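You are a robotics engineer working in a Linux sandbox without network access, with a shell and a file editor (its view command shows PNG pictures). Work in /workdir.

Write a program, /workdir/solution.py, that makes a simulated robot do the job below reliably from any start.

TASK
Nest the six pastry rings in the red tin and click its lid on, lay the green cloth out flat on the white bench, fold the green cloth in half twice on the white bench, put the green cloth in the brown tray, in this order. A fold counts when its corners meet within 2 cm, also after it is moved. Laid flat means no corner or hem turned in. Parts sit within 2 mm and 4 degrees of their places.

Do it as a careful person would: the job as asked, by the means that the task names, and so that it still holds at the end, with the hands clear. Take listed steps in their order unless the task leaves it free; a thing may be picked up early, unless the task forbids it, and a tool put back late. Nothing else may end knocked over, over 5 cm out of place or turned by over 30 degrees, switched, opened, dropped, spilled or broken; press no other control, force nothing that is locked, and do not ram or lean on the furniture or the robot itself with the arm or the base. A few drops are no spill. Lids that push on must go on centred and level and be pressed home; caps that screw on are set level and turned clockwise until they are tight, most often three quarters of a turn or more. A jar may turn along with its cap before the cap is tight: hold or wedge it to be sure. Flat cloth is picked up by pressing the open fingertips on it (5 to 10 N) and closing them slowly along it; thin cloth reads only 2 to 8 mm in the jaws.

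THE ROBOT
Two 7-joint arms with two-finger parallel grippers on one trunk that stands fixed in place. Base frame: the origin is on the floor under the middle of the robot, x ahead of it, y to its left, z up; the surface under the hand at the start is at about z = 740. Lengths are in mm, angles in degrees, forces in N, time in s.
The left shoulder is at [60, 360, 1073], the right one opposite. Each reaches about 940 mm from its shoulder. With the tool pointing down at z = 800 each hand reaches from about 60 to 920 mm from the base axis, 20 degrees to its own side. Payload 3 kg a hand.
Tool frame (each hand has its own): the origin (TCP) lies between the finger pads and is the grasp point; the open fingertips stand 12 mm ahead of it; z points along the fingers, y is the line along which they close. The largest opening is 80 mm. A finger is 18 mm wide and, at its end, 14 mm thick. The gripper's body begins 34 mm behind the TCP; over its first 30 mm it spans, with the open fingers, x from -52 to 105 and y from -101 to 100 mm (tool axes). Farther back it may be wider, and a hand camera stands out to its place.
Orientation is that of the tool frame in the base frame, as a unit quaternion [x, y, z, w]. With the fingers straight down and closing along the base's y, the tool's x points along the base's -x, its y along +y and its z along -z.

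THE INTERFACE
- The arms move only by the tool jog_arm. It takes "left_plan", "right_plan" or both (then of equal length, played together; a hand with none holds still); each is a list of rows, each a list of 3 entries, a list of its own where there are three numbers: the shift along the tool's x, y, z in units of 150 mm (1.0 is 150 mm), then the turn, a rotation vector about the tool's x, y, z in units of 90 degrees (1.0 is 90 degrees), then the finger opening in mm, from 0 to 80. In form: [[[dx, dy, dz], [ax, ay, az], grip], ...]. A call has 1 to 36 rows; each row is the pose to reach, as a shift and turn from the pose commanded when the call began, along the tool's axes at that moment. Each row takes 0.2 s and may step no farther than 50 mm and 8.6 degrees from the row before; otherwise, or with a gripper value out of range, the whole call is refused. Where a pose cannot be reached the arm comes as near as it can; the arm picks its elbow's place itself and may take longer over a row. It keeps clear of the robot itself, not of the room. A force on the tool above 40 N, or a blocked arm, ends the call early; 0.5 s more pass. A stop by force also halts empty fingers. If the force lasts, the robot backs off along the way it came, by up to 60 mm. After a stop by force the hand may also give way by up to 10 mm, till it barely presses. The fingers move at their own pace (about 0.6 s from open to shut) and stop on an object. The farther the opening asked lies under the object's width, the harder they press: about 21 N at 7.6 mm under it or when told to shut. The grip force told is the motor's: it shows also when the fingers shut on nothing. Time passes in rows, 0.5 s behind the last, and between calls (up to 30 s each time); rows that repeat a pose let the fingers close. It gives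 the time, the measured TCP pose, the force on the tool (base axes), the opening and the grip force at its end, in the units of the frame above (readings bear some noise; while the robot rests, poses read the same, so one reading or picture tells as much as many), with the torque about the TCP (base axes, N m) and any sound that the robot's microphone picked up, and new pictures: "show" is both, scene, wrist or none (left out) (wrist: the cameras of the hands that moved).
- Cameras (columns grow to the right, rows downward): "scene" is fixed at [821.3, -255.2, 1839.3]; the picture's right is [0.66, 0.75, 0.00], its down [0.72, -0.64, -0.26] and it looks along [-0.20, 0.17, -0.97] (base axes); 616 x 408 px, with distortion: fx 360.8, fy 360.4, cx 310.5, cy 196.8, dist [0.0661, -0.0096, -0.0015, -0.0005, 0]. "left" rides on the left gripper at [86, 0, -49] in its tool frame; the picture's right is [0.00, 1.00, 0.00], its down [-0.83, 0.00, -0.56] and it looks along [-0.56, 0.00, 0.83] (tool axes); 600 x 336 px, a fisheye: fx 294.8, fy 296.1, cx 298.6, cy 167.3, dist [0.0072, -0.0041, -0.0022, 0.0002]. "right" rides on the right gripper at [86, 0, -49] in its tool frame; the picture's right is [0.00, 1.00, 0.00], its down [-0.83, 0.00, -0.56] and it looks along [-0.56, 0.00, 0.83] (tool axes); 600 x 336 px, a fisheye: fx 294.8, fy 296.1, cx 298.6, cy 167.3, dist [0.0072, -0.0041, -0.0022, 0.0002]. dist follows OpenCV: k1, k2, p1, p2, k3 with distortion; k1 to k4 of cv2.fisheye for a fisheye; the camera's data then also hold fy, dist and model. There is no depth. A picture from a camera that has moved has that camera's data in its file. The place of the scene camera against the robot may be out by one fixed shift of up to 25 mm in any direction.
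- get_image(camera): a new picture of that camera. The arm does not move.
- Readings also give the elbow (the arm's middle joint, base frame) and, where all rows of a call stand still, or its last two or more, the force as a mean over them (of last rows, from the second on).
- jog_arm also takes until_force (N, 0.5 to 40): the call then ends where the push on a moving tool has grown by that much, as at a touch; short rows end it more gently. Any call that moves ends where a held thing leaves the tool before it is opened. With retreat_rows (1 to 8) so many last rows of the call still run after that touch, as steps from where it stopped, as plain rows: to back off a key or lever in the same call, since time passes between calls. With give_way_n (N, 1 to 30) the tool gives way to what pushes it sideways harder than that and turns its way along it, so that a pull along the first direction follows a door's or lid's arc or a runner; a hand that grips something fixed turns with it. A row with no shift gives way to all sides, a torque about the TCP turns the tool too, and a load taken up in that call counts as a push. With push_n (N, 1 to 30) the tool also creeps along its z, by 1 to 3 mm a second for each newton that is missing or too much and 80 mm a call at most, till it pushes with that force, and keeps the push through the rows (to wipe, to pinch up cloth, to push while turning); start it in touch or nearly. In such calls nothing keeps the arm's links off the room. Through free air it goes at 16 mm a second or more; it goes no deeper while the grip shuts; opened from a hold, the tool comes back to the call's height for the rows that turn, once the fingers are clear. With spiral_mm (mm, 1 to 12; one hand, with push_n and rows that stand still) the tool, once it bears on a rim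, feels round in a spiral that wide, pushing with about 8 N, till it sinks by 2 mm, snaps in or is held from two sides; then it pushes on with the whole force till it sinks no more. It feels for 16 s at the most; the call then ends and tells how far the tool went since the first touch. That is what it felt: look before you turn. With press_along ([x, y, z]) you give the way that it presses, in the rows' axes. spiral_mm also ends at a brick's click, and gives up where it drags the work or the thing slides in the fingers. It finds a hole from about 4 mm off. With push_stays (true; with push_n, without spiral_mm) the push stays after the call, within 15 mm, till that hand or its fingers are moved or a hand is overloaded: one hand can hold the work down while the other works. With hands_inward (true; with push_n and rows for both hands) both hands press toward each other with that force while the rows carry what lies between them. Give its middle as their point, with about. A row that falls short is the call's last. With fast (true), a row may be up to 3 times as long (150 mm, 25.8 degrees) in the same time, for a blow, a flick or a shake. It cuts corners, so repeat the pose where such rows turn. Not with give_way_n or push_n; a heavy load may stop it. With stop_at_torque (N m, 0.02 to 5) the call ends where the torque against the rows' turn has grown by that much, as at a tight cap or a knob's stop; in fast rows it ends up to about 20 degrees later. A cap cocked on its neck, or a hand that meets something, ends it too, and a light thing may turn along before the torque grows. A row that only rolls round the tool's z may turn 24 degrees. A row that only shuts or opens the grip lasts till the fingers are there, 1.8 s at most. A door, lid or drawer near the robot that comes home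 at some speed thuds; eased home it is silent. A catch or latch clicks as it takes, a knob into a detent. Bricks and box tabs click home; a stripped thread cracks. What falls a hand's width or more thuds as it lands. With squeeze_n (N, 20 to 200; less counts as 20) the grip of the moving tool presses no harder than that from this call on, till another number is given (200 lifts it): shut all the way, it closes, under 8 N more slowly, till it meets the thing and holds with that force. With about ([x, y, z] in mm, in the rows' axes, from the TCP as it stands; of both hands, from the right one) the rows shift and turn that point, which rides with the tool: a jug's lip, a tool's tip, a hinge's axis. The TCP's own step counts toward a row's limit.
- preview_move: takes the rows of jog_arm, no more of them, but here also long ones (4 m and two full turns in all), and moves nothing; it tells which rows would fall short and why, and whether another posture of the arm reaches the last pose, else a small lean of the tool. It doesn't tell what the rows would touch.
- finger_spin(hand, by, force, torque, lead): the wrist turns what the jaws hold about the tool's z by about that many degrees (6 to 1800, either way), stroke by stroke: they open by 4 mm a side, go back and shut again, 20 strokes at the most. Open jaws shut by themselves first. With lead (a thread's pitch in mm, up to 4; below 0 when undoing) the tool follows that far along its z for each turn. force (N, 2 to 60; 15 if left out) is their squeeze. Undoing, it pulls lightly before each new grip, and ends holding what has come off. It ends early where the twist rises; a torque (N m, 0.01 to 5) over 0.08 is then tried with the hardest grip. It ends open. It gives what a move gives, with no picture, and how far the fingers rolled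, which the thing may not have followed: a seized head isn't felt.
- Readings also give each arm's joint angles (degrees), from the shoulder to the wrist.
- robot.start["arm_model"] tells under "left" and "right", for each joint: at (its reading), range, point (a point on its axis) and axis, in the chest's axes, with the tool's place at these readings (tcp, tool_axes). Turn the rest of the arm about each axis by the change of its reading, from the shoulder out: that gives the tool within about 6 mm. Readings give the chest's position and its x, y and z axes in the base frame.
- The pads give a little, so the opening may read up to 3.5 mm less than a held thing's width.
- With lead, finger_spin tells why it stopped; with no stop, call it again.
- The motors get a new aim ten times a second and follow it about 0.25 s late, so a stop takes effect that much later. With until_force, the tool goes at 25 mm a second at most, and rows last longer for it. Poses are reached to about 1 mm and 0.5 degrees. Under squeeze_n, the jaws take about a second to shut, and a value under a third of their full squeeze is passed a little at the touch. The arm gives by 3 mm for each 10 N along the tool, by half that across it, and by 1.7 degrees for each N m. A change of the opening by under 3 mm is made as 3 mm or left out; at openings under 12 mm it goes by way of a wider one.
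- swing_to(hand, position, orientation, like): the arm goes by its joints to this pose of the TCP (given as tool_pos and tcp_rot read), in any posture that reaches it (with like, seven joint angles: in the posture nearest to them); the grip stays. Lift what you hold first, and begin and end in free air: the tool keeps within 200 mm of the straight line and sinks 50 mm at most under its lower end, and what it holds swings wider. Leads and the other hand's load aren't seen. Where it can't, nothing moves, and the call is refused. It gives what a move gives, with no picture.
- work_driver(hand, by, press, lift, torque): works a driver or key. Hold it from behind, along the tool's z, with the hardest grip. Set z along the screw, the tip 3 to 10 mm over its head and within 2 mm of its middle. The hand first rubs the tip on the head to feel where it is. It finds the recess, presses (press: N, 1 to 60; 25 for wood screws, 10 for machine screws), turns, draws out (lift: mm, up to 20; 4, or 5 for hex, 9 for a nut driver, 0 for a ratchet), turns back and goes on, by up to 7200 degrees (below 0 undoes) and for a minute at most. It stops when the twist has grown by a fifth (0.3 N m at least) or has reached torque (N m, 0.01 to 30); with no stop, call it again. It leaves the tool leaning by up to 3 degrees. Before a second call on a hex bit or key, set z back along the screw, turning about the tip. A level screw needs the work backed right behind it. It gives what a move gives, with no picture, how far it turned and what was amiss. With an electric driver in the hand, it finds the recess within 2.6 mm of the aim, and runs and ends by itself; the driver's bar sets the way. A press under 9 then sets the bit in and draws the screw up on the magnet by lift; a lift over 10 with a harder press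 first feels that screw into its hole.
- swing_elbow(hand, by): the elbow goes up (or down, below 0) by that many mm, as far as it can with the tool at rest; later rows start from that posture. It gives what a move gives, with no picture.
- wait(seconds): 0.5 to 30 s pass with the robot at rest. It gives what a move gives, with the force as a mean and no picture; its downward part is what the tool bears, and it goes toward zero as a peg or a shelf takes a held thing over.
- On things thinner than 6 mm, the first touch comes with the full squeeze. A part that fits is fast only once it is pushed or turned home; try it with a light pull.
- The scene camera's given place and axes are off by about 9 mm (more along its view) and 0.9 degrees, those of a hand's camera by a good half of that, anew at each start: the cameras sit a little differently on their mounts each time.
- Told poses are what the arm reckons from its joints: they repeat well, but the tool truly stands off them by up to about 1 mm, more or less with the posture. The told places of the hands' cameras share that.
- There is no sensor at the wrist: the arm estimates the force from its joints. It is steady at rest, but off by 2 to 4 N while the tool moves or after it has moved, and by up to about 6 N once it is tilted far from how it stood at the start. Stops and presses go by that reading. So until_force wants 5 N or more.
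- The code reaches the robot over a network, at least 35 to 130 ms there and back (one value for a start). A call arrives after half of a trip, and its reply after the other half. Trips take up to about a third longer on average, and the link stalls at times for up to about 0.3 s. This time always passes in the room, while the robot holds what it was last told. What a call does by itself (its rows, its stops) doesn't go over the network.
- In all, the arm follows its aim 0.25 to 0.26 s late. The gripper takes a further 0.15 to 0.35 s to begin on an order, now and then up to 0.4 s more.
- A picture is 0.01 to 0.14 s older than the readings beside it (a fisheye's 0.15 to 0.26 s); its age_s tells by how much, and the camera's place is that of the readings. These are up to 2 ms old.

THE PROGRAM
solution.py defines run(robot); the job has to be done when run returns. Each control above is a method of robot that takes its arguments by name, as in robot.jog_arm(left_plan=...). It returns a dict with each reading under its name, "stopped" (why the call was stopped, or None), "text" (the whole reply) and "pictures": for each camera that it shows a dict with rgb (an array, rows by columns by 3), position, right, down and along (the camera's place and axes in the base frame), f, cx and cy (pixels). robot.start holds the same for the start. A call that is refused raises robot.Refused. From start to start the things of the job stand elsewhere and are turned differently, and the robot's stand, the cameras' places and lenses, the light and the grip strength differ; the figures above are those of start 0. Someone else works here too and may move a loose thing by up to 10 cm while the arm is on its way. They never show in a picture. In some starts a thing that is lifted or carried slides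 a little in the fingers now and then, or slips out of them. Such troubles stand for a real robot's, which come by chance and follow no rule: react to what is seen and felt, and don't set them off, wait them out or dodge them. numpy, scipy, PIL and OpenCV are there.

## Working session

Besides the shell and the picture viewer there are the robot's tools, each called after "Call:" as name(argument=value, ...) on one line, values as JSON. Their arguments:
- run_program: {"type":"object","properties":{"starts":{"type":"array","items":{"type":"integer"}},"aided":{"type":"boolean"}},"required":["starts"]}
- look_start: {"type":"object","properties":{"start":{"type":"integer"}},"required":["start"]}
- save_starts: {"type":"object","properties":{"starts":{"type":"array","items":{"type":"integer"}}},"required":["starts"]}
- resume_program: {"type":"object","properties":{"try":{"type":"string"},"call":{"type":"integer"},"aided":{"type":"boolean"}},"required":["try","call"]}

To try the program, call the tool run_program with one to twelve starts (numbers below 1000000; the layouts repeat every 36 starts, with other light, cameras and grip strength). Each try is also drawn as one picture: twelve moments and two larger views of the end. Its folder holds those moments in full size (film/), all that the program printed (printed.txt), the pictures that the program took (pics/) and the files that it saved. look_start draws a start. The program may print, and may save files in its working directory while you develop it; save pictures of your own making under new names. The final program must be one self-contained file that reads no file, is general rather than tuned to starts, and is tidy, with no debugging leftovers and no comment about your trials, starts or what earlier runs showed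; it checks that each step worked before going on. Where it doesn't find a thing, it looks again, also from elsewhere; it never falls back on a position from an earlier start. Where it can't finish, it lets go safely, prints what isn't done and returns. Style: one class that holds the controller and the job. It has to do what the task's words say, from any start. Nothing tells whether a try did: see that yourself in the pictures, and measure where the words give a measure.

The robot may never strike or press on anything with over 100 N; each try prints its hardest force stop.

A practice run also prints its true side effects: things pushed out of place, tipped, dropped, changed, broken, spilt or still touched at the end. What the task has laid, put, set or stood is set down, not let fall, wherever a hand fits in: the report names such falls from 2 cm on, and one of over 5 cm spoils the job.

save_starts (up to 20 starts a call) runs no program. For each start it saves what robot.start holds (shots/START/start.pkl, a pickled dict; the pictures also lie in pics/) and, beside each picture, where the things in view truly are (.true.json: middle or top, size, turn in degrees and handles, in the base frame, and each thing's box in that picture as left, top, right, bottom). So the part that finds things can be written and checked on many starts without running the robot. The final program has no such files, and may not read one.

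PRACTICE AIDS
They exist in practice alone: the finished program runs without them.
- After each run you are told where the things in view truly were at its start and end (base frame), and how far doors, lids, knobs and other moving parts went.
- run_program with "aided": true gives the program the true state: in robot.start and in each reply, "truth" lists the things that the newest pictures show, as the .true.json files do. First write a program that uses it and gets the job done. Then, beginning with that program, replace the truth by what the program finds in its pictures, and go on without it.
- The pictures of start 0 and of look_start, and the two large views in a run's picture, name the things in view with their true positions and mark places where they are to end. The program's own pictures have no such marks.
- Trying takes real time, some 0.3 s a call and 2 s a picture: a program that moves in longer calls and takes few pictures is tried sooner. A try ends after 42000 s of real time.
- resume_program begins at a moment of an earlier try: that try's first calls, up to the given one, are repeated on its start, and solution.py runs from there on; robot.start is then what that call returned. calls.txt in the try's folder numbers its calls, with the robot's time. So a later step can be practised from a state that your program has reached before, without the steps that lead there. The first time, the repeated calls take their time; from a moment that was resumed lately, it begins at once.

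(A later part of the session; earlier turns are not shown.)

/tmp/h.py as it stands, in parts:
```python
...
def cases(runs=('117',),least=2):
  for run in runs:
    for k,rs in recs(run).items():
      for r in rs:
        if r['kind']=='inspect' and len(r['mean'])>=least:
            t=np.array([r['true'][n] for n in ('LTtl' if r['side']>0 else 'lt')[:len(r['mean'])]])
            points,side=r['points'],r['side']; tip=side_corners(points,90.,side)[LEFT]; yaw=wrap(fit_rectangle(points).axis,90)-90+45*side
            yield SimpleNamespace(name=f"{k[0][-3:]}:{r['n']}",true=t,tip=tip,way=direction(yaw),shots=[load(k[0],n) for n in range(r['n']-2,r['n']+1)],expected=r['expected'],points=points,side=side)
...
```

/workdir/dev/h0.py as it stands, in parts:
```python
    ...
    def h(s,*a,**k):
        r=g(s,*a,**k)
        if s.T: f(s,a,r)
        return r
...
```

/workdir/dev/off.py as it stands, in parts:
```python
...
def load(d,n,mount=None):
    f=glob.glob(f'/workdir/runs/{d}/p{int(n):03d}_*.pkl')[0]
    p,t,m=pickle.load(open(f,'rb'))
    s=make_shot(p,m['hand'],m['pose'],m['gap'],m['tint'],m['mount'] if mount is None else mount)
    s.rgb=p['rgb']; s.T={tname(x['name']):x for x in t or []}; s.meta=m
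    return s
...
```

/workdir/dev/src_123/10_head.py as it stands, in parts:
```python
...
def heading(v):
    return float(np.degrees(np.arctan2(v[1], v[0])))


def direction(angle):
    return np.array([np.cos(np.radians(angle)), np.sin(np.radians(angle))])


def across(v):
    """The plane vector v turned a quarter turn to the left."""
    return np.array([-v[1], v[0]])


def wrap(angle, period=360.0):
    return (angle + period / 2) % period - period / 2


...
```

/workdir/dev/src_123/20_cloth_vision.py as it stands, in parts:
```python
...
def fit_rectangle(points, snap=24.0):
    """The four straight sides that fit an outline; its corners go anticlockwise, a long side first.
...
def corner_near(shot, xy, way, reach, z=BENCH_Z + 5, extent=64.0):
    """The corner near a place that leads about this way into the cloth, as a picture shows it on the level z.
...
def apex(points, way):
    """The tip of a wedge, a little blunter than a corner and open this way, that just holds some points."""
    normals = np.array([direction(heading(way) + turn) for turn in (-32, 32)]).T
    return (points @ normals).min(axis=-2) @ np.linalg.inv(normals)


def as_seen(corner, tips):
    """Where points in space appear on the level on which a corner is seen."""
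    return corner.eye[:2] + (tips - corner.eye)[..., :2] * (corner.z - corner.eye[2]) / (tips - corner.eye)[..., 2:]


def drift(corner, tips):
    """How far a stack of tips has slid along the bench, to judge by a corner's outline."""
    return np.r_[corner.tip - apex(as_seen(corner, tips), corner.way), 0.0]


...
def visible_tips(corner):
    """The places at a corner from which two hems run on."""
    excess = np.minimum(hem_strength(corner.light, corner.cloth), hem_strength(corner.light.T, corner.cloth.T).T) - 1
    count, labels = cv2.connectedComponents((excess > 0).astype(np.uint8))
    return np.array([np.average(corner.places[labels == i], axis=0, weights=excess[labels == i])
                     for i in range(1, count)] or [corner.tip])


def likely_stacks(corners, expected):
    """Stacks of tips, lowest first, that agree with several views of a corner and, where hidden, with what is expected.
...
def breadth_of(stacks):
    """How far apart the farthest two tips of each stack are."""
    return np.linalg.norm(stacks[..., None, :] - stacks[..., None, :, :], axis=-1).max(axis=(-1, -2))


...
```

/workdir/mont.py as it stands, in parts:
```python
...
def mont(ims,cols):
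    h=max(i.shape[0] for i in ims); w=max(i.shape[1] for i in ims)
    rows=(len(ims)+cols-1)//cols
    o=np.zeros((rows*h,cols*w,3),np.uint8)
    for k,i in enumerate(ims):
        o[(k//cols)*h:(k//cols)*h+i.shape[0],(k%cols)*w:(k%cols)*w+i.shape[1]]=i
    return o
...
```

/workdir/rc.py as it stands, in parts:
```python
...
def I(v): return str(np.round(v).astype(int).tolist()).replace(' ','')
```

```bash
cd /workdir && cat /tmp/h.py; echo ------; cat /tmp/i.py; echo ------; cat dev/off.py; echo -----; cat dev/n1.py; echo ----; cat dev/n0.py | head -80; cat rc.py
```

```text
exec(open('/workdir/dev/off.py').read())
from rc import recs,I
def cases(runs=('117',),least=2):
  for run in runs:
    for k,rs in recs(run).items():
      for r in rs:
        if r['kind']=='inspect' and len(r['mean'])>=least:
            t=np.array([r['true'][n] for n in ('LTtl' if r['side']>0 else 'lt')[:len(r['mean'])]])
            points,side=r['points'],r['side']; tip=side_corners(points,90.,side)[LEFT]; yaw=wrap(fit_rectangle(points).axis,90)-90+45*side
            yield SimpleNamespace(name=f"{k[0][-3:]}:{r['n']}",true=t,tip=tip,way=direction(yaw),shots=[load(k[0],n) for n in range(r['n']-2,r['n']+1)],expected=r['expected'],points=points,side=side)
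def show(cs,cols=9):
    ims=[]
    for c in cs:
        for k in c.corners:
            l=k.light; d=(l-np.median(l[k.cloth>0]))*400+128; im=cv2.cvtColor(np.clip(d,0,255).astype(np.uint8),cv2.COLOR_GRAY2BGR); im[k.cloth==0]=(255,230,200)
            A=np.linalg.inv(np.array([k.places[0,1]-k.places[0,0],k.places[1,0]-k.places[0,0]]))
            for p in as_seen(k,c.true): cv2.circle(im,tuple(int(v) for v in (p-k.places[0,0])@A),2,(0,0,255),-1)
            for p in visible_tips(k): cv2.circle(im,tuple(int(v) for v in (p-k.places[0,0])@A),6,(0,160,0),1)
            im=np.ascontiguousarray(im[30:240,30:240]); cv2.putText(im,c.name,(3,12),0,.4,(255,0,0),1); ims.append(im)
    cv2.imwrite('/workdir/view/a.png',mont(ims,cols))
------
exec(open('/tmp/h.py').read())
cs=list(cases())
for c in cs:
    c.corners=[corner_near(s,c.tip,c.way,35,extent=112) for s in c.shots]
    m=drift(c.corners[0],c.expected); st=likely_stacks(c.corners,c.expected+m*(np.linalg.norm(m)>25)); b=breadth_of(st)
    print(c.name,f"{breadth_of(c.true):.0f}/{np.median(b):.0f}/{np.mean(b<20):.1f}",end='  ')
show([c for c in cs if len(c.true)==4 or breadth_of(c.true)>16])
------
import pickle,glob,sys,os
exec(open('/workdir/src/10_head.py').read())
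for _f in sorted(glob.glob('/workdir/src/2*.py')): exec(open(_f).read())
sys.path.insert(0,'/workdir')
from mont import mont
np.set_printoptions(precision=2, suppress=True, linewidth=200)
def tname(n): return n.replace(' pastry ring','').replace('red tin lid','lid').replace('red tin','tin').replace('green cloth','cloth')
def load(d,n,mount=None):
    f=glob.glob(f'/workdir/runs/{d}/p{int(n):03d}_*.pkl')[0]
    p,t,m=pickle.load(open(f,'rb'))
    s=make_shot(p,m['hand'],m['pose'],m['gap'],m['tint'],m['mount'] if mount is None else mount)
    s.rgb=p['rgb']; s.T={tname(x['name']):x for x in t or []}; s.meta=m
    return s
def big(s,k=3): return cv2.resize(cv2.cvtColor(s.rgb,cv2.COLOR_RGB2BGR),None,fx=k,fy=k,interpolation=cv2.INTER_CUBIC)
def dots(im,px,c,k=3,r=2):
    for p in np.reshape(px,(-1,2)): cv2.circle(im,tuple(int(round(v)) for v in (p+.5)*k-.5),r,c,-1)
-----
def _ft(s,points):
    stacks=[s.inspect(points,side) for side in (1,-1)]
    for number in (0,1):
        s.limit=max(s.limit,s.state['clock']+130)
        expected=s.halve(points,number,*(k.mean(axis=0) for k in stacks))
        points=s.see_cloth(); lies_folded(points,number+1)
        stacks=[s.inspect(points,SIDE[h],t) for h,t in expected.items()]
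        if max(np.median(breadth_of(k)) for k in stacks)>(34 if number else 28): raise Failed('apart')
    if s.state['clock']<s.until: raise Failed('more data')
    return points
_st=Job.straighten
def straighten(s,h,limit):
    j=J(s); r=_st(s,h,limit)
    if r: s.log('STRAIGHTEN',h,j,J(s))
    return r
Job.straighten=straighten
def run(robot):
    s=Dev(robot); s.until=1080; s.limit=1450; guarded(s,lambda:whole(s))
----
def rec(s,kind,**k):
    """machine-readable record for tuning"""
    o=(s.T.get('cloth') or {}).get('own_corners')
    true={n:np.array(o[i],float) for n,i in s.names.items()} if o else None
    with open('rec.pkl','ab') as f: pickle.dump(dict(kind=kind,t=s.state['clock'],n=s.n,cycle=s.cycle,true=true,poses={h:s.pose(h) for h in HANDS},gaps=[s.gap(h) for h in HANDS],**k),f)
Dev.cycle=0; Dev.number=-1; Dev.names={}
_ft=Dev.fold_twice
def fold_twice(s,points):
    s.cycle+=1
    if s.T: name_corners(s)
    try: return _ft(s,points)
    except Failed as e: mark(s,'REDO',e); raise
    finally: s.number=-1
Dev.fold_twice=fold_twice
_fo=Dev.fold_over
def fold_over(s,fold,taken,base):
    s.number=fold.number; s.log('plan',fold.number,round(fold.line),round(fold.drawn)); rec(s,'plan',number=fold.number,taken=taken,base=base)
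    r=_fo(s,fold,taken,base)
    if s.T: mark(s,f'fold{fold.number+1}',named(s))
    rec(s,'folded',number=fold.number,expected=r,onward=fold.onward); return r
Dev.fold_over=fold_over
_in=Dev.inspect
def inspect(s,points,side,expected=None):
    r=_in(s,points,side,expected); b=breadth_of(r); m=r.mean(axis=0)
    rec(s,'inspect',side=side,expected=expected,mean=m,breadths=b,points=points)
    err=''
    if s.T:
        o=np.array(s.T['cloth']['own_corners']); t=o[[s.names[n] for n in ('LTtl' if side>0 else 'lt')[:len(m)]]]
        err=f"true {breadth_of(t):.0f} xy {breadth_of(t[:,:2]):.0f} err {I(m-t)}"
    mark(s,'inspect',side,len(m),f"est {np.median(b):.0f} P {np.mean(b<20):.2f}",err); return r
Dev.inspect=inspect
after('follow',lambda s,a,r:rec(s,'follow',number=a[0].number,stacks=r))
after('dragged',lambda s,a,r:rec(s,'dragged',number=0,stacks=r))
after('check_hold',lambda s,a,r:s.number>=0 and s.pose(LEFT)[2]<790 and ([s.shoot(h) for h in HANDS],rec(s,'landed',number=s.number)))
after('pinch',lambda s,a,r:s.number>=0 and (s.log('  pinched',named(s)),rec(s,'pinched',number=s.number)))
after('iron',lambda s,a,r:s.number>=0 and rec(s,'ironed',number=s.number))
after('lift_hands',lambda s,a,r:s.number>=0 and a[-1]==50 and (s.log('  released',named(s)),rec(s,'released',number=s.number)))
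def rings_state(s):
    t=s.T.get('tin')
    return ' '.join(f"{n[:2]}{np.linalg.norm(np.array(s.T[n]['centre'][:2])-t['centre'][:2]):.1f}" for n in s.nested if n in s.T) if t else ''
after('fill_tin',lambda s,a,r:(s.scene(),mark(s,'tin',rings_state(s))))
for _n in ('nest_ring','close_tin','find_again','scoop','draw_in'): traced(_n)
after('stow',lambda s,a,r:rec(s,'stowed'))
import pickle,glob,numpy as np
np.set_printoptions(precision=0,suppress=True,linewidth=200)
def recs(run):
    out={}
    for f in sorted(glob.glob(f'/workdir/runs/{run}_*/rec.pkl')):
        with open(f,'rb') as h:
            while True:
                try: r=pickle.load(h)
                except EOFError: break
                out.setdefault((f.split('/')[-2],r['cycle']),[]).append(r)
    return out
def I(v): return str(np.round(v).astype(int).tolist()).replace(' ','')
```

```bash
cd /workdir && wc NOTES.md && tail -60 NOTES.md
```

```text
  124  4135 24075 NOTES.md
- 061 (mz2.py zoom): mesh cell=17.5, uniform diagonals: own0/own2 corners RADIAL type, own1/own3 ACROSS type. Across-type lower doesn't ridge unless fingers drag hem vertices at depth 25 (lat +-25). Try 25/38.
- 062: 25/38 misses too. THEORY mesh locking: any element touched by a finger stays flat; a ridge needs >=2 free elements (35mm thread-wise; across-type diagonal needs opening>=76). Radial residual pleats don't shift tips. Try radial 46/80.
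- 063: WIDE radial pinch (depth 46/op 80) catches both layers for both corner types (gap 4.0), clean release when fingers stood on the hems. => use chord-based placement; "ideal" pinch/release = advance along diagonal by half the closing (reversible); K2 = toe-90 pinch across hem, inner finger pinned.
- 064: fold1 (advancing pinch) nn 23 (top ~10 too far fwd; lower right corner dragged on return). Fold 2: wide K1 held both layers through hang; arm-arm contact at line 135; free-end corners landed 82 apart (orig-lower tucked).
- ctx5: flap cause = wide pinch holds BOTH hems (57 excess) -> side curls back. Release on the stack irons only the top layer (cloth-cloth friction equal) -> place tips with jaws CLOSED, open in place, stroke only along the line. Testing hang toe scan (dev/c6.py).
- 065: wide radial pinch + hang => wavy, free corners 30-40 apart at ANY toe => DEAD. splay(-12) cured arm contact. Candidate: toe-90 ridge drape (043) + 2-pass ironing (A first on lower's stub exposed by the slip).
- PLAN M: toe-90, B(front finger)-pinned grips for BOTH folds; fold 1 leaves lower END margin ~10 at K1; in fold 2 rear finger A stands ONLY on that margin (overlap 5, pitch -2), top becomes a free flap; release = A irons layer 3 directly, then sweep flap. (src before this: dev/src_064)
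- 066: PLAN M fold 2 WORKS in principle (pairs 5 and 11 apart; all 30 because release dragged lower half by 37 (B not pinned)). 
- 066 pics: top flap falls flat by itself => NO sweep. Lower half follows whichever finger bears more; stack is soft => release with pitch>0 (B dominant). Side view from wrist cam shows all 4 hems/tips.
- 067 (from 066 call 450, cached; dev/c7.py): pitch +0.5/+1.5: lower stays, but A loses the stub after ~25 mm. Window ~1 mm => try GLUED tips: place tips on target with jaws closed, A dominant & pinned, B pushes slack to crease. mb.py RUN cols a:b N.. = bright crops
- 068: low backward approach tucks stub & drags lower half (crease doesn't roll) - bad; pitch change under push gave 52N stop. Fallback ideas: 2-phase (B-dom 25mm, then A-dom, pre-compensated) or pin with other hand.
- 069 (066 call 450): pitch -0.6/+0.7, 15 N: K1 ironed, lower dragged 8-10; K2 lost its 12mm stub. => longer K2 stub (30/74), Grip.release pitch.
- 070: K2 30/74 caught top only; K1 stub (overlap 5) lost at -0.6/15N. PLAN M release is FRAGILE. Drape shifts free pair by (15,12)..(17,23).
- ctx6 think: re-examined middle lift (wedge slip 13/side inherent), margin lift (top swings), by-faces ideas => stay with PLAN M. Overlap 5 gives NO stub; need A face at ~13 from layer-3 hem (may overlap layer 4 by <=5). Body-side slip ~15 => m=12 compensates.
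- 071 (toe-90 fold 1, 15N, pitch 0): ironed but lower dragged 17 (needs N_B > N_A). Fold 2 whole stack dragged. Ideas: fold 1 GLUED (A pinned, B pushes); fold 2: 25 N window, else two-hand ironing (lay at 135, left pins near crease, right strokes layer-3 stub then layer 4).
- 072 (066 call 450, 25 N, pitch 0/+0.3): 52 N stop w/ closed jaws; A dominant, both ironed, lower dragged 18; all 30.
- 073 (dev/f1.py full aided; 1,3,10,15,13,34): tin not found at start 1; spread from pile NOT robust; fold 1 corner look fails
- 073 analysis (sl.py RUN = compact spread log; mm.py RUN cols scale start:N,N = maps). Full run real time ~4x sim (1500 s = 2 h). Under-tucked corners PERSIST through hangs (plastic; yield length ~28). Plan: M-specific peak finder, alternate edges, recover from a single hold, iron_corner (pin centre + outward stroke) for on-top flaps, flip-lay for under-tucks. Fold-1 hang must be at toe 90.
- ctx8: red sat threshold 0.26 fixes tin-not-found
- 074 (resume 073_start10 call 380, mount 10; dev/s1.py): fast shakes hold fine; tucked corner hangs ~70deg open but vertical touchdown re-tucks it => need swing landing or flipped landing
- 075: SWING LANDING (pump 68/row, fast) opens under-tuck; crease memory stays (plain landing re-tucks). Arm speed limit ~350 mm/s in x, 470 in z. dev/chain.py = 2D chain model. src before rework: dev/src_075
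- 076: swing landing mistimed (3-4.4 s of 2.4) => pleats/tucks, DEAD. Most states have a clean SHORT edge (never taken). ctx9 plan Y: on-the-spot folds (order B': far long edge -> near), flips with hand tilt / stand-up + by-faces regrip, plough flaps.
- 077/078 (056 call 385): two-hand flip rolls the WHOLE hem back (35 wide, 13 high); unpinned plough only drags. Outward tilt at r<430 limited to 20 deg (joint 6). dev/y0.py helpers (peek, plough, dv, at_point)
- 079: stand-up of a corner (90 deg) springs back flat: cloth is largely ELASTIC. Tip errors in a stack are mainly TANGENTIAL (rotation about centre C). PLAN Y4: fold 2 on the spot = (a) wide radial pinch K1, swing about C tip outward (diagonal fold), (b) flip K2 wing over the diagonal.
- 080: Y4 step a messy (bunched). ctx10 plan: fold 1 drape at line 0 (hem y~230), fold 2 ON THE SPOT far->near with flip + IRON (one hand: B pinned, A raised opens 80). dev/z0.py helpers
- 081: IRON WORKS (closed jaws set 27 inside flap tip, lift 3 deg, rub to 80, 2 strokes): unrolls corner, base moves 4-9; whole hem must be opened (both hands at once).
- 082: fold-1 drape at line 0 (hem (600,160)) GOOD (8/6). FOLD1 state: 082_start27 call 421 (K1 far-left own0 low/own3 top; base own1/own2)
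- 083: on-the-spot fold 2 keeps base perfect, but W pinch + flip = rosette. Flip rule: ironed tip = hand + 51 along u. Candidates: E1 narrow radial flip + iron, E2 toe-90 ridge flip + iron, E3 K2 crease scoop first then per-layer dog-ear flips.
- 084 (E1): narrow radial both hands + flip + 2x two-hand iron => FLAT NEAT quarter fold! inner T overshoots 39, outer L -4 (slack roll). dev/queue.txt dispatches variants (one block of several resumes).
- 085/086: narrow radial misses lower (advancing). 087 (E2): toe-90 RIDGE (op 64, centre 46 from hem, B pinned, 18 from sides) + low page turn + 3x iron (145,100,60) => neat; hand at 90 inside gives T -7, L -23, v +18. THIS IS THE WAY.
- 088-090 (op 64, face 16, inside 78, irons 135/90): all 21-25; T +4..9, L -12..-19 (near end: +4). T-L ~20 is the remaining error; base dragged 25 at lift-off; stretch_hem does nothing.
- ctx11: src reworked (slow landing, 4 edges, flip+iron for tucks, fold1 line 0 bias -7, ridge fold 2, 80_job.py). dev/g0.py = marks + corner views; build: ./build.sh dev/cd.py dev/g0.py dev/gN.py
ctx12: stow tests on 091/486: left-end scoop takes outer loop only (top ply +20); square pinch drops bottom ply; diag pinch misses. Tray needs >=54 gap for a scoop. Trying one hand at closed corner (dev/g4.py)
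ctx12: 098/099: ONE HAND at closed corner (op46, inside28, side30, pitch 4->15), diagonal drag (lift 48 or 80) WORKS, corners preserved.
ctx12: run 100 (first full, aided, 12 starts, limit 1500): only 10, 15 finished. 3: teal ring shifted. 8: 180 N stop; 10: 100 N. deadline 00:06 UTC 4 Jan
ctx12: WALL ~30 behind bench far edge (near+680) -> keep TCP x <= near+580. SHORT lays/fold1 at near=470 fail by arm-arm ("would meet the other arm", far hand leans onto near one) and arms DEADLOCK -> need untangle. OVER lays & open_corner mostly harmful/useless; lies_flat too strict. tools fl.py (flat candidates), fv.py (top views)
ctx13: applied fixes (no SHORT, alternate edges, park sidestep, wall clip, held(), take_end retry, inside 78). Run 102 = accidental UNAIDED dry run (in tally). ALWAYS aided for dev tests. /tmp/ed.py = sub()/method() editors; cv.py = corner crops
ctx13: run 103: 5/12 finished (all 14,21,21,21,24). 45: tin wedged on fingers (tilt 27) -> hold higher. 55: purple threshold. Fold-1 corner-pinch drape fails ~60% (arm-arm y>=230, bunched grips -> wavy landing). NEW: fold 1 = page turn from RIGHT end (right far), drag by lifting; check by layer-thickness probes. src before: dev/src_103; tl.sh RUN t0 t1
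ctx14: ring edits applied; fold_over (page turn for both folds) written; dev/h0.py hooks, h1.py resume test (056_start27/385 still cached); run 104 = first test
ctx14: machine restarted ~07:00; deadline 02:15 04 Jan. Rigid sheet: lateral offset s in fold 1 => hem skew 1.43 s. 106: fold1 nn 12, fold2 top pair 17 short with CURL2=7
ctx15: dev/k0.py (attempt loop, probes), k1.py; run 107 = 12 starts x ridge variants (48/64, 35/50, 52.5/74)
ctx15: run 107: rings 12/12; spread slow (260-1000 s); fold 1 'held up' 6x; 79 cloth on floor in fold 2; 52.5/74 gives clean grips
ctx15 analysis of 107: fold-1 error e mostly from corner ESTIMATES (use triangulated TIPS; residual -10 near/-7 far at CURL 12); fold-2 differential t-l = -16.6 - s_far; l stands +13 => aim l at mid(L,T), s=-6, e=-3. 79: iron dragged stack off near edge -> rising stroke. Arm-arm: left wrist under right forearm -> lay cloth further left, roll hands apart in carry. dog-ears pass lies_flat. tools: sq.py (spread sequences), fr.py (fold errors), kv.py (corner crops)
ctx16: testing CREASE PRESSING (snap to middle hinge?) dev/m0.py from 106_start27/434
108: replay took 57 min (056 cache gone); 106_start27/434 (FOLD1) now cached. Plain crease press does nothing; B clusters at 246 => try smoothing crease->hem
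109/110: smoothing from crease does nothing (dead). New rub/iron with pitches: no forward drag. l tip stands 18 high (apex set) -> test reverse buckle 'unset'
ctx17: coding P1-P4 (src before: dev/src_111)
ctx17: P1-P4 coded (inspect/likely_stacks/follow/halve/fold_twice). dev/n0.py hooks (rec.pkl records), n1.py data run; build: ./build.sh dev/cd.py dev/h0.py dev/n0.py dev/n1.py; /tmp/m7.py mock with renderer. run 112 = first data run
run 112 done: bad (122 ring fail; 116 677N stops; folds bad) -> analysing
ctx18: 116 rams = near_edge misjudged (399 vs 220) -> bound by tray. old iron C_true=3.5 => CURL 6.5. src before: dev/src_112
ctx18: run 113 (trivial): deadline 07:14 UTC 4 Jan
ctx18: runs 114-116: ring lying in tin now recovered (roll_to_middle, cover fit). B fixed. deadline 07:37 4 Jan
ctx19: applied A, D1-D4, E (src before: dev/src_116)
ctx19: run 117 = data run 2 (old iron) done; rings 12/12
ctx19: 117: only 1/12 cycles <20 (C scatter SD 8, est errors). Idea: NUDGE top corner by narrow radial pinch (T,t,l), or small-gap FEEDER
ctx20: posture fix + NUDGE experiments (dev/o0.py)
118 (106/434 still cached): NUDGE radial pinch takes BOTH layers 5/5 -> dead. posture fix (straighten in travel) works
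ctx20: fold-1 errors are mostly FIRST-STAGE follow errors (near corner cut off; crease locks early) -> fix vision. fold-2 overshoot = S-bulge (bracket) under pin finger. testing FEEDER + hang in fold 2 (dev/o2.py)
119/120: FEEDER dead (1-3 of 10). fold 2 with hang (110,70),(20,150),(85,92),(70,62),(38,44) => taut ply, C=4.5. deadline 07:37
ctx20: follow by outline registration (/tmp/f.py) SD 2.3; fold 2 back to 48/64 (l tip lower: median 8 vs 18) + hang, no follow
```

```bash
cd /workdir && cat > /tmp/k.py <<'E'
exec(open('/tmp/h.py').read())
cs=list(cases(('117','123')))
out=[]
for c in cs:
    c.corners=[]
    for s in c.shots:
        try: k=corner_near(s,c.tip,c.way,35,extent=112); k.vis=visible_tips(k); c.corners.append(k)
        except Failed: pass
    del c.shots
    out.append(c)
pickle.dump(out,open('/tmp/cases.pkl','wb'))
for c in out:
    m=drift(c.corners[0],c.expected); st=likely_stacks(c.corners,c.expected+m*(np.linalg.norm(m)>25)); b=breadth_of(st)
    print(c.name,len(c.true),f"{breadth_of(c.true):.0f}/{breadth_of(c.true[:,:2]):.0f} est {np.median(b):.0f}/{np.mean(b<20):.2f}", 'z',I(c.true[:,2]-740),'ez',I(st.mean(0)[:,2]-740), 'exp-true', I(c.expected[:,:2]-c.true[:,:2]))
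E
time python3 /tmp/k.py
```

```text
144:98 2 11/9 est 10/1.00 z [-4,1] ez [2,4] exp-true [[-9,-4],[-18,2]]
144:101 2 17/15 est 15/0.99 z [1,9] ez [2,7] exp-true [[-10,2],[-2,1]]
144:114 4 27/22 est 22/0.30 z [1,4,-7,18] ez [2,4,6,13] exp-true [[0,1],[-4,7],[5,16],[4,8]]
147:81 2 3/3 est 7/1.00 z [4,5] ez [2,5] exp-true [[-2,-6],[-9,-6]]
147:84 2 9/6 est 7/1.00 z [1,8] ez [2,7] exp-true [[-10,3],[-11,0]]
147:97 4 30/23 est 23/0.12 z [2,3,7,22] ez [2,5,8,17] exp-true [[6,-2],[2,7],[-10,-4],[-11,-5]]
148:82 2 23/22 est 14/0.98 z [7,3] ez [2,5] exp-true [[-12,-12],[-15,7]]
148:85 2 17/16 est 17/0.95 z [1,4] ez [2,7] exp-true [[-13,5],[-7,12]]
148:98 4 33/33 est 26/0.05 z [5,2,2,14] ez [2,5,7,13] exp-true [[0,-11],[0,26],[13,15],[23,16]]
150:94 2 53/52 est 55/0.00 z [16,5] ez [2,8] exp-true [[-10,-35],[3,10]]
150:97 2 28/28 est 26/0.00 z [7,10] ez [3,11] exp-true [[-8,6],[12,-2]]
150:110 4 56/56 est 34/0.06 z [7,1,3,11] ez [2,4,6,10] exp-true [[-4,-4],[5,47],[15,4],[21,13]]
152:98 2 10/9 est 7/0.99 z [1,5] ez [2,6] exp-true [[5,-2],[-11,-8]]
152:101 2 68/67 est 60/0.00 z [1,14] ez [2,12] exp-true [[16,-41],[0,22]]
153:111 2 9/9 est 8/1.00 z [6,3] ez [3,8] exp-true [[-5,6],[-9,11]]
153:114 2 7/7 est 9/1.00 z [11,11] ez [2,6] exp-true [[-3,9],[-7,0]]
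154:92 2 13/13 est 12/1.00 z [2,2] ez [2,5] exp-true [[3,2],[-1,12]]
154:95 2 11/8 est 7/1.00 z [1,9] ez [2,6] exp-true [[-9,2],[-8,2]]
154:108 4 19/18 est 17/0.80 z [1,2,4,12] ez [2,4,6,11] exp-true [[-2,-2],[4,2],[-9,-2],[0,-2]]
157:86 2 19/15 est 16/0.97 z [3,14] ez [2,12] exp-true [[0,-4],[-19,2]]
157:89 2 25/24 est 22/0.06 z [1,6] ez [2,5] exp-true [[-1,-10],[-10,12]]
157:102 4 36/29 est 28/0.00 z [4,9,1,22] ez [3,5,7,14] exp-true [[-2,2],[-9,7],[-2,10],[-3,11]]
165:98 2 6/6 est 17/0.99 z [1,1] ez [2,4] exp-true [[-11,-8],[-19,-17]]
165:101 2 33/33 est 25/0.05 z [7,4] ez [2,6] exp-true [[-10,8],[4,-20]]
165:114 4 24/22 est 27/0.00 z [1,1,12,15] ez [2,6,8,15] exp-true [[-6,-10],[-3,-1],[-22,-17],[-8,6]]
173:124 2 9/9 est 8/1.00 z [5,5] ez [2,5] exp-true [[5,-1],[-10,-1]]
173:127 2 22/19 est 13/0.98 z [1,11] ez [3,10] exp-true [[6,18],[-5,-4]]
173:140 4 28/23 est 19/0.53 z [3,4,7,23] ez [3,5,8,14] exp-true [[5,-2],[-2,5],[5,-5],[-1,10]]
180:83 2 23/21 est 29/0.10 z [1,9] ez [3,7] exp-true [[-11,-1],[-33,9]]
180:86 2 42/38 est 47/0.00 z [1,18] ez [1,8] exp-true [[-13,11],[19,4]]
180:134 2 5/4 est 10/0.99 z [7,6] ez [3,8] exp-true [[1,12],[-2,12]]
180:137 2 10/10 est 13/0.99 z [6,6] ez [2,7] exp-true [[-7,-12],[-8,-6]]
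181:116 2 5/4 est 7/1.00 z [8,9] ez [3,8] exp-true [[3,6],[-4,-1]]
181:119 2 25/16 est 14/0.97 z [2,21] ez [2,8] exp-true [[-1,-9],[1,2]]
181:132 4 19/18 est 24/0.19 z [4,5,1,13] ez [2,4,5,10] exp-true [[9,6],[0,4],[11,-4],[11,1]]
183:78 2 21/21 est 28/0.41 z [10,13] ez [2,5] exp-true [[-6,-12],[-22,3]]
183:81 2 16/3 est 15/0.84 z [1,17] ez [2,10] exp-true [[-8,-10],[-12,-10]]
186:96 2 12/12 est 14/0.94 z [2,5] ez [2,6] exp-true [[1,1],[6,-7]]
186:99 2 21/21 est 21/0.45 z [17,19] ez [3,15] exp-true [[0,6],[9,-11]]
186:112 4 25/25 est 23/0.01 z [1,1,5,4] ez [2,4,6,9] exp-true [[9,-2],[5,0],[-13,1],[4,15]]
187:82 2 24/12 est 16/0.96 z [1,22] ez [2,7] exp-true [[-1,-17],[-3,-8]]
187:85 2 17/16 est 15/1.00 z [1,4] ez [2,8] exp-true [[-3,7],[4,-6]]
187:98 4 30/26 est 16/0.82 z [1,1,3,17] ez [2,4,6,11] exp-true [[-12,-5],[-12,-3],[3,-7],[10,0]]
188:107 2 15/14 est 14/1.00 z [1,6] ez [2,6] exp-true [[-2,6],[-5,17]]
188:110 2 9/7 est 7/1.00 z [1,7] ez [2,6] exp-true [[-5,3],[-5,4]]
188:123 4 28/14 est 19/0.68 z [1,4,7,27] ez [2,5,7,15] exp-true [[1,0],[-2,1],[-3,3],[2,6]]
192:84 2 14/11 est 10/1.00 z [3,12] ez [2,8] exp-true [[3,-2],[-13,-3]]
192:87 2 3/3 est 7/1.00 z [4,5] ez [2,6] exp-true [[-5,0],[-10,-6]]
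192:100 4 15/12 est 15/0.96 z [2,3,6,15] ez [2,5,7,11] exp-true [[4,2],[-3,4],[-4,3],[2,-1]]
192:138 2 14/14 est 10/1.00 z [7,9] ez [2,6] exp-true [[2,1],[-18,-2]]
192:141 2 11/11 est 11/0.99 z [7,9] ez [3,9] exp-true [[-2,-6],[0,-1]]
192:154 4 17/14 est 19/0.61 z [4,4,7,14] ez [2,5,7,13] exp-true [[13,2],[-3,7],[2,-5],[10,-3]]
195:86 2 6/6 est 10/0.99 z [9,9] ez [3,8] exp-true [[6,9],[0,12]]
195:89 2 19/12 est 11/0.99 z [4,19] ez [2,9] exp-true [[0,-8],[0,0]]
195:102 4 16/8 est 17/0.78 z [1,4,3,15] ez [2,4,6,11] exp-true [[9,-4],[-4,-2],[-1,-2],[2,3]]
195:149 2 24/24 est 105/0.00 z [1,1] ez [3,9] exp-true [[1,19],[-5,-8]]
195:152 2 7/6 est 16/0.80 z [5,8] ez [2,7] exp-true [[1,-15],[1,-16]]
197:81 2 17/13 est 16/0.96 z [5,16] ez [3,12] exp-true [[-1,-3],[-17,4]]
197:84 2 14/11 est 11/1.00 z [1,10] ez [2,7] exp-true [[-6,3],[-5,9]]
197:97 4 44/44 est 33/0.00 z [4,3,1,5] ez [1,3,6,7] exp-true [[-1,1],[-11,-1],[23,4],[14,3]]
199:83 2 19/19 est 14/0.88 z [1,4] ez [2,7] exp-true [[0,7],[-23,-5]]
199:86 2 10/4 est 9/0.99 z [2,11] ez [3,10] exp-true [[4,0],[-2,-7]]
199:99 4 25/21 est 20/0.51 z [1,4,3,16] ez [2,4,6,12] exp-true [[7,6],[-14,-5],[-8,-5],[-9,-8]]
199:135 2 12/12 est 19/0.57 z [1,3] ez [2,4] exp-true [[9,6],[15,5]]
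199:138 2 28/27 est 36/0.05 z [1,6] ez [2,5] exp-true [[-4,-14],[15,-28]]
real	4m16.609s
user	4m14.707s
sys	0m2.329s
```

```bash
cd /workdir && cat > /tmp/k2.py <<'E'
exec(open('/workdir/dev/off.py').read())
from rc import I
cs=pickle.load(open('/tmp/cases.pkl','rb'))
def show(cs,cols=6,k=1.25):
    ims=[]
    for c in cs:
        for q in c.corners:
            l=q.light; d=(l-np.median(l[q.cloth>0]))*400+128; im=cv2.cvtColor(np.clip(d,0,255).astype(np.uint8),cv2.COLOR_GRAY2BGR); im[q.cloth==0]=(255,230,200)
            A=np.linalg.inv(np.array([q.places[0,1]-q.places[0,0],q.places[1,0]-q.places[0,0]]))
            for p,col in zip(as_seen(q,c.true)[::-1],((0,0,255),(0,200,255),(255,0,255),(255,0,0))): cv2.circle(im,tuple(int(v) for v in (p-q.places[0,0])@A),2,col,-1)
            for p in q.vis: cv2.circle(im,tuple(int(v) for v in (p-q.places[0,0])@A),6,(0,160,0),1)
            im=cv2.resize(np.ascontiguousarray(im[40:240,40:240]),None,fx=k,fy=k); cv2.putText(im,c.name,(3,12),0,.4,(255,0,0),1); ims.append(im)
    cv2.imwrite('/workdir/view/a.png',mont(ims,cols))
E
cat > /tmp/k3.py <<'E'
exec(open('/tmp/k2.py').read())
show([c for c in cs if len(c.true)==4 and c.name[:3] in '187 188 199 173 181 144 192 195 154 186 147'.split()])
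E
time python3 /tmp/k3.py
```

```text
real	0m0.696s
user	0m0.605s
sys	0m0.246s
```

View /workdir/view/a.png

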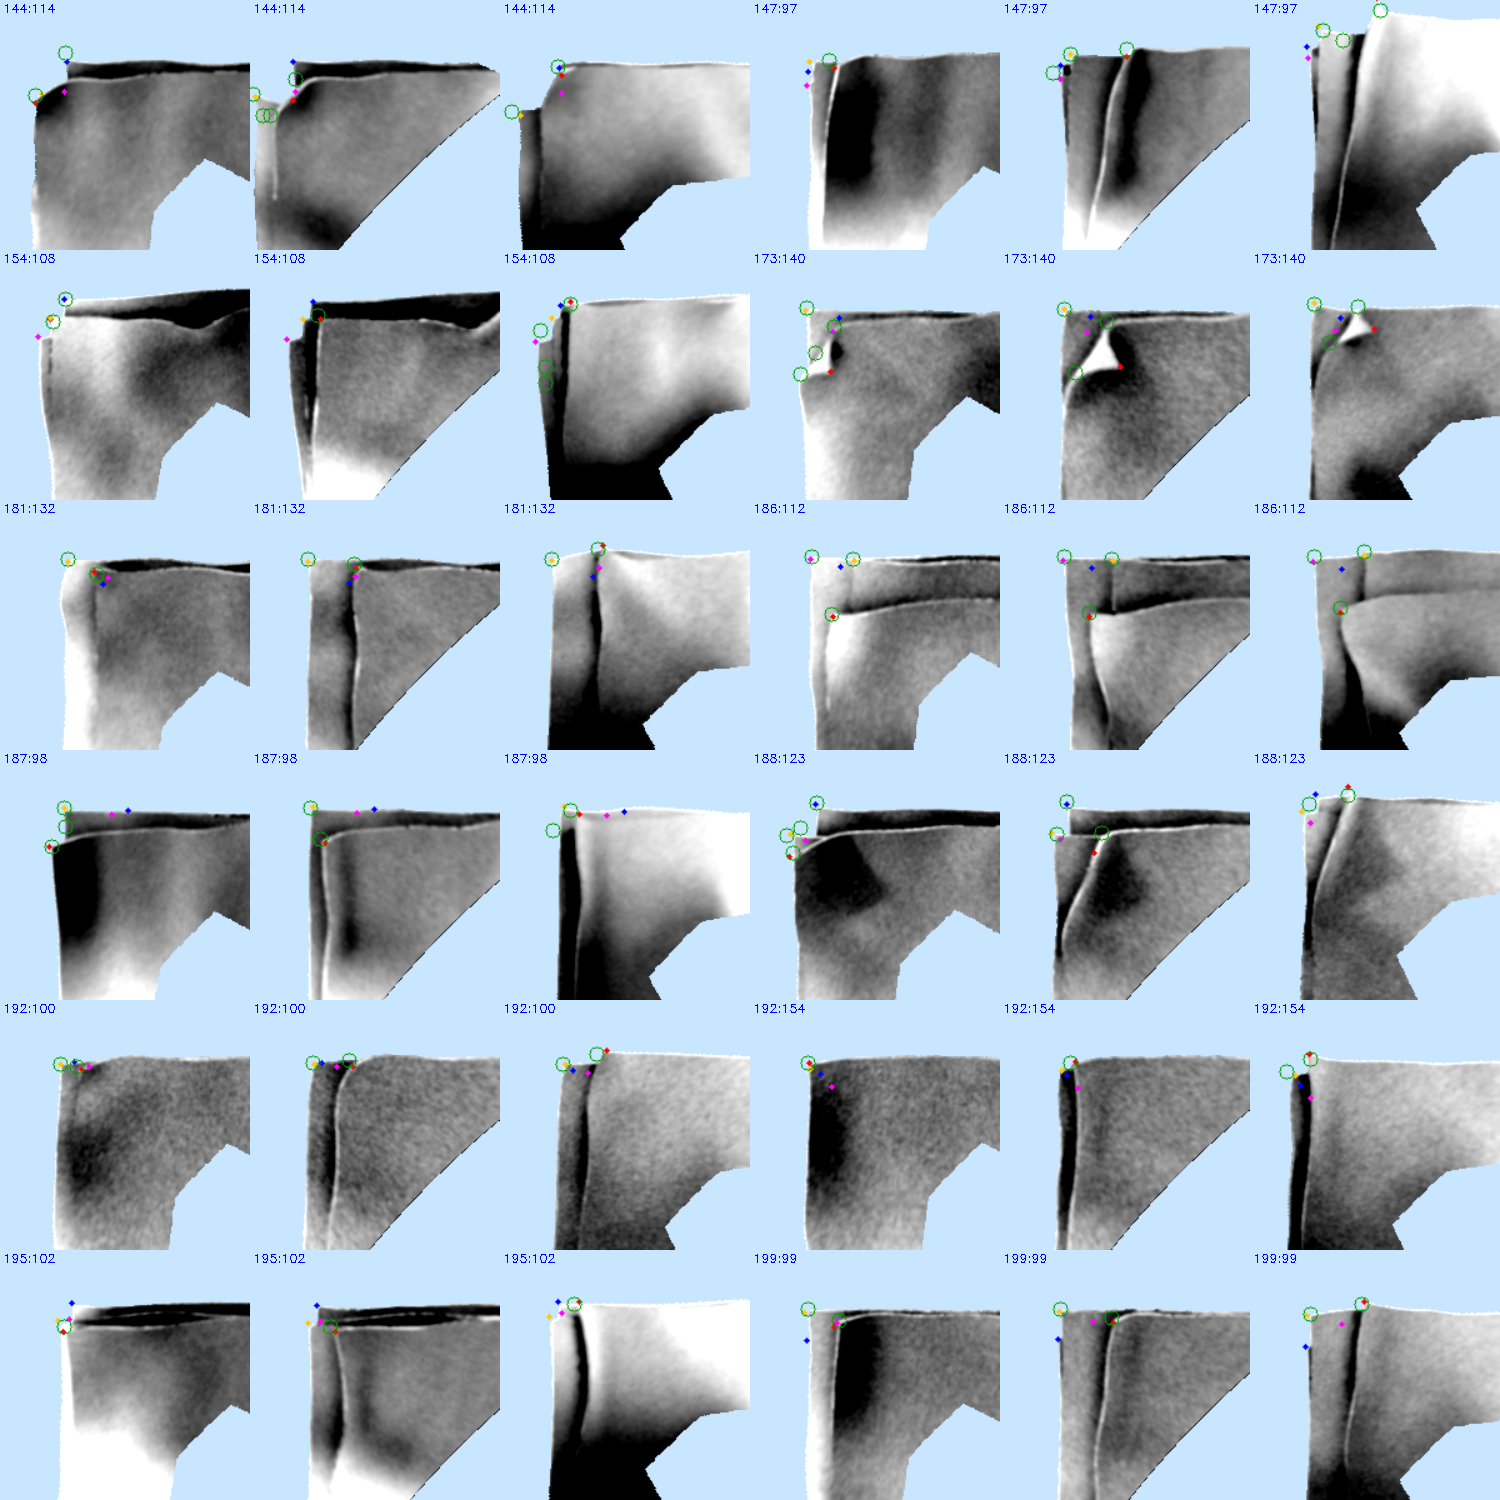

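```bash
cd /workdir && cat > /tmp/k4.py <<'E'
exec(open('/tmp/k2.py').read())
for c in cs:
    if len(c.true)==4:
        r=fit_rectangle(c.points,snap=0); on=direction(180+wrap(r.axis,90)); lat=across(on)
        p=c.points; left=(p@lat).min(); sel=(p@lat>left+12)&(p@lat<left+50); d=p[sel]@on
        far=np.median(d[d<d.mean()]); near=np.median(d[d>d.mean()])
        t=c.true[:,:2]@on-far
        print(c.name,I(t),'outer',round(t[0]+t[3]),'inner',round(t[1]+t[2]),'width',round(near-far),'exp',I(c.expected[:,:2]@on-far))
for c in cs:
    if len(c.true)==2:
        r=fit_rectangle(c.points,snap=0); on=direction(90+wrap(r.axis,90)); lat=across(on)*-c.side
        p=c.points; left=(p@lat).min(); sel=(p@lat>left+22)&(p@lat<left+60); d=p[sel]@on
        far=np.median(d[d<d.mean()]); near=np.median(d[d>d.mean()])
        t=c.true[:,:2]@on-far
        print(c.name,c.side,I(t),'sum',round(t.sum()),'w',round(near-far),'exp',I(c.expected[:,:2]@on-far),end=' | ' if c.side>0 else '\n')
E
time python3 /tmp/k4.py
```

```text
144:114 [169,169,182,174] outer 343 inner 351 width 180 exp [169,172,176,170]
147:97 [177,177,174,158] outer 335 inner 351 width 177 exp [171,176,183,168]
148:98 [161,163,184,181] outer 342 inner 346 width 184 exp [161,164,171,159]
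150:110 [152,164,173,185] outer 337 inner 337 width 178 exp [156,163,158,166]
154:108 [172,183,177,172] outer 344 inner 360 width 183 exp [173,179,186,172]
157:102 [178,166,187,166] outer 344 inner 353 width 186 exp [181,175,191,171]
165:114 [176,182,180,164] outer 340 inner 362 width 183 exp [180,185,197,173]
173:140 [167,169,179,163] outer 330 inner 348 width 181 exp [161,172,173,166]
181:132 [176,174,191,176] outer 352 inner 365 width 192 exp [167,174,180,166]
186:112 [175,187,168,177] outer 352 inner 355 width 188 exp [166,182,181,173]
187:98 [158,165,183,182] outer 340 inner 348 width 186 exp [170,177,180,172]
188:123 [174,177,182,173] outer 347 inner 359 width 181 exp [173,179,186,172]
192:100 [178,172,182,170] outer 349 inner 355 width 185 exp [174,176,186,168]
192:154 [176,172,179,176] outer 353 inner 351 width 180 exp [163,175,177,166]
195:102 [176,175,180,172] outer 348 inner 356 width 180 exp [167,179,181,170]
197:97 [167,156,199,177] outer 344 inner 354 width 196 exp [168,166,176,164]
199:99 [180,166,180,163] outer 343 inner 346 width 180 exp [173,180,187,171]
144:98 1 [247,238] sum 484 w 246 exp [243,241] | 144:101 -1 [243,242] sum 485 w 247 exp [246,243]
147:81 1 [244,241] sum 485 w 242 exp [238,234] | 147:84 -1 [245,244] sum 489 w 243 exp [246,242]
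148:82 1 [254,232] sum 485 w 252 exp [241,237] | 148:85 -1 [246,235] sum 481 w 248 exp [250,247]
150:94 1 [262,214] sum 476 w 267 exp [227,224] | 150:97 -1 [230,235] sum 465 w 248 exp [236,233]
152:98 1 [242,244] sum 485 w 243 exp [239,237] | 152:101 -1 [225,159] sum 384 w 220 exp [183,181]
153:111 1 [247,239] sum 486 w 243 exp [252,248] | 153:114 -1 [234,239] sum 473 w 244 exp [242,238]
154:92 1 [245,232] sum 478 w 247 exp [248,245] | 154:95 -1 [246,243] sum 489 w 244 exp [247,244]
157:86 1 [245,238] sum 483 w 246 exp [241,237] | 157:89 -1 [256,233] sum 489 w 253 exp [246,243]
165:98 1 [239,245] sum 484 w 243 exp [230,226] | 165:101 -1 [230,253] sum 483 w 241 exp [236,233]
173:124 1 [245,243] sum 488 w 243 exp [244,241] | 173:127 -1 [231,250] sum 481 w 248 exp [249,246]
180:83 1 [250,236] sum 486 w 246 exp [249,246] | 180:86 -1 [225,230] sum 456 w 236 exp [237,234]
180:134 1 [248,244] sum 493 w 247 exp [260,257] | 180:137 -1 [245,236] sum 481 w 245 exp [234,231]
181:116 1 [242,246] sum 489 w 248 exp [249,246] | 181:119 -1 [246,232] sum 478 w 246 exp [237,234]
183:78 1 [226,208] sum 435 w 230 exp [214,211] | 183:81 -1 [231,228] sum 460 w 238 exp [221,218]
186:96 1 [239,244] sum 482 w 248 exp [240,237] | 186:99 -1 [230,244] sum 475 w 249 exp [236,233]
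187:82 1 [248,236] sum 484 w 244 exp [231,228] | 187:85 -1 [239,248] sum 487 w 244 exp [246,243]
188:107 1 [247,233] sum 480 w 245 exp [252,249] | 188:110 -1 [247,243] sum 490 w 245 exp [250,246]
192:84 1 [243,243] sum 486 w 240 exp [242,239] | 192:87 -1 [242,244] sum 486 w 245 exp [241,237]
192:138 1 [243,243] sum 485 w 244 exp [243,240] | 192:141 -1 [241,233] sum 473 w 243 exp [235,232]
195:86 1 [244,238] sum 482 w 245 exp [253,250] | 195:89 -1 [249,238] sum 487 w 247 exp [241,238]
195:149 1 [217,241] sum 457 w 240 exp [235,232] | 195:152 -1 [241,239] sum 480 w 244 exp [226,223]
197:81 1 [244,236] sum 481 w 244 exp [242,239] | 197:84 -1 [245,236] sum 481 w 247 exp [248,245]
199:83 1 [240,249] sum 488 w 244 exp [247,244] | 199:86 -1 [246,250] sum 496 w 247 exp [246,243]
199:135 1 [244,243] sum 488 w 245 exp [250,247] | 199:138 -1 [235,247] sum 482 w 239 exp [221,219]
real	0m0.816s
user	0m0.785s
sys	0m0.221s
```

```bash
cd /workdir && cat > /tmp/k5.py <<'E'
exec(open('/tmp/k2.py').read())
np.set_printoptions(precision=1)
for n in (2,4):
  for v in range(3):
    T=[];A=[];F=[]
    for c in cs:
        if len(c.true)!=n or len(c.corners)<3: continue
        q=c.corners[v]; H=np.array([direction(heading(q.way)+t) for t in (-45,45)]).T
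        s=as_seen(q,c.true); d=q.vis-s[-1]; T.append(d[np.argmin(np.linalg.norm(d,axis=1))]@H)
        A.append((q.tip-apex(s,q.way))@H); F+=list(np.linalg.norm(s[:,None]-q.vis,axis=-1).min(axis=0))
    T,A,F=map(np.array,(T,A,F)); mad=lambda X:1.48*np.median(np.abs(X-np.median(X,0)),0)
    print(n,v,'top',np.median(T,0),mad(T),'out',round(np.mean(np.linalg.norm(T,axis=1)>7),2),'apex',np.median(A,0),mad(A),round(np.mean(np.linalg.norm(A,axis=1)>7),2),'false',round(np.mean(F>7),2),len(F)/len(T))
np.set_printoptions(precision=1)
for n,side in ((2,1),(2,-1),(4,1)):
    E=np.array([(c.true-c.expected)[:,:2] for c in cs if len(c.true)==n and c.side==side and int(c.name[:3])>=180])
    print(n,side,'true-exp median',np.median(E,0).tolist().__repr__()[:0],np.median(E,0).ravel(),'mean',E.mean(0).ravel(),'sd',E.std(0).ravel())
    print(np.cov(E[:,:,0].T).round(),np.cov(E[:,:,1].T).round())
E
time python3 /tmp/k5.py
```

```text
2 0 top [-1.1 -0.3] [1.8 2.2] out 0.21 apex [-0.6  0.2] [1.3 1.2] 0.15 false 0.35 2.234042553191489
2 1 top [-1.  -0.4] [1.5 2.1] out 0.11 apex [-0.4 -0.3] [1.2 1.2] 0.13 false 0.33 2.3617021276595747
2 2 top [-1.  -0.5] [2. 2.] out 0.13 apex [-0.1 -0.2] [1.2 1.4] 0.09 false 0.26 1.9574468085106382
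4 0 top [-1.7 -0.1] [1.8 1.2] out 0.06 apex [-0.3  0.3] [0.7 1. ] 0.0 false 0.11 2.235294117647059
4 1 top [-1.9 -0.7] [1.5 1.8] out 0.18 apex [-0.4  0. ] [0.5 0.8] 0.0 false 0.19 2.4705882352941178
4 2 top [ 0.7 -1.6] [2.1 2. ] out 0.06 apex [ 0.2 -0. ] [0.8 1.5] 0.0 false 0.29 2.8823529411764706
2 1 true-exp median  [-0.9 -3.3  4.7 -1.4] mean [-0.4 -2.3  8.9 -2.1] sd [ 4.5  8.8 12.3  7.9]
[[ 22.  46.]
 [ 46. 163.]] [[84. 15.]
 [15. 67.]]
2 -1 true-exp median  [3.8 3.1 0.4 5.8] mean [ 3.6  3.1 -0.4  5. ] sd [4.2 8.1 8.7 9.1]
[[19. -4.]
 [-4. 82.]] [[71. 42.]
 [42. 89.]]
4 1 true-exp median  [-7.  -1.2  3.   0.1  0.7  1.6 -4.3 -1.4] mean [-4.3 -0.5  4.9 -0.5 -1.3  1.3 -5.2 -1.7] sd [ 7.2  3.7  5.9  3.5 10.2  3.9  6.5  6. ]
[[ 58.  27. -22. -13.]
 [ 27.  39. -22.   6.]
 [-22. -22. 116.  55.]
 [-13.   6.  55.  48.]] [[ 15.   4.  -1. -13.]
 [  4.  14.   3.   1.]
 [ -1.   3.  17.  13.]
 [-13.   1.  13.  41.]]
real	0m0.570s
user	0m0.566s
sys	0m0.199s
```

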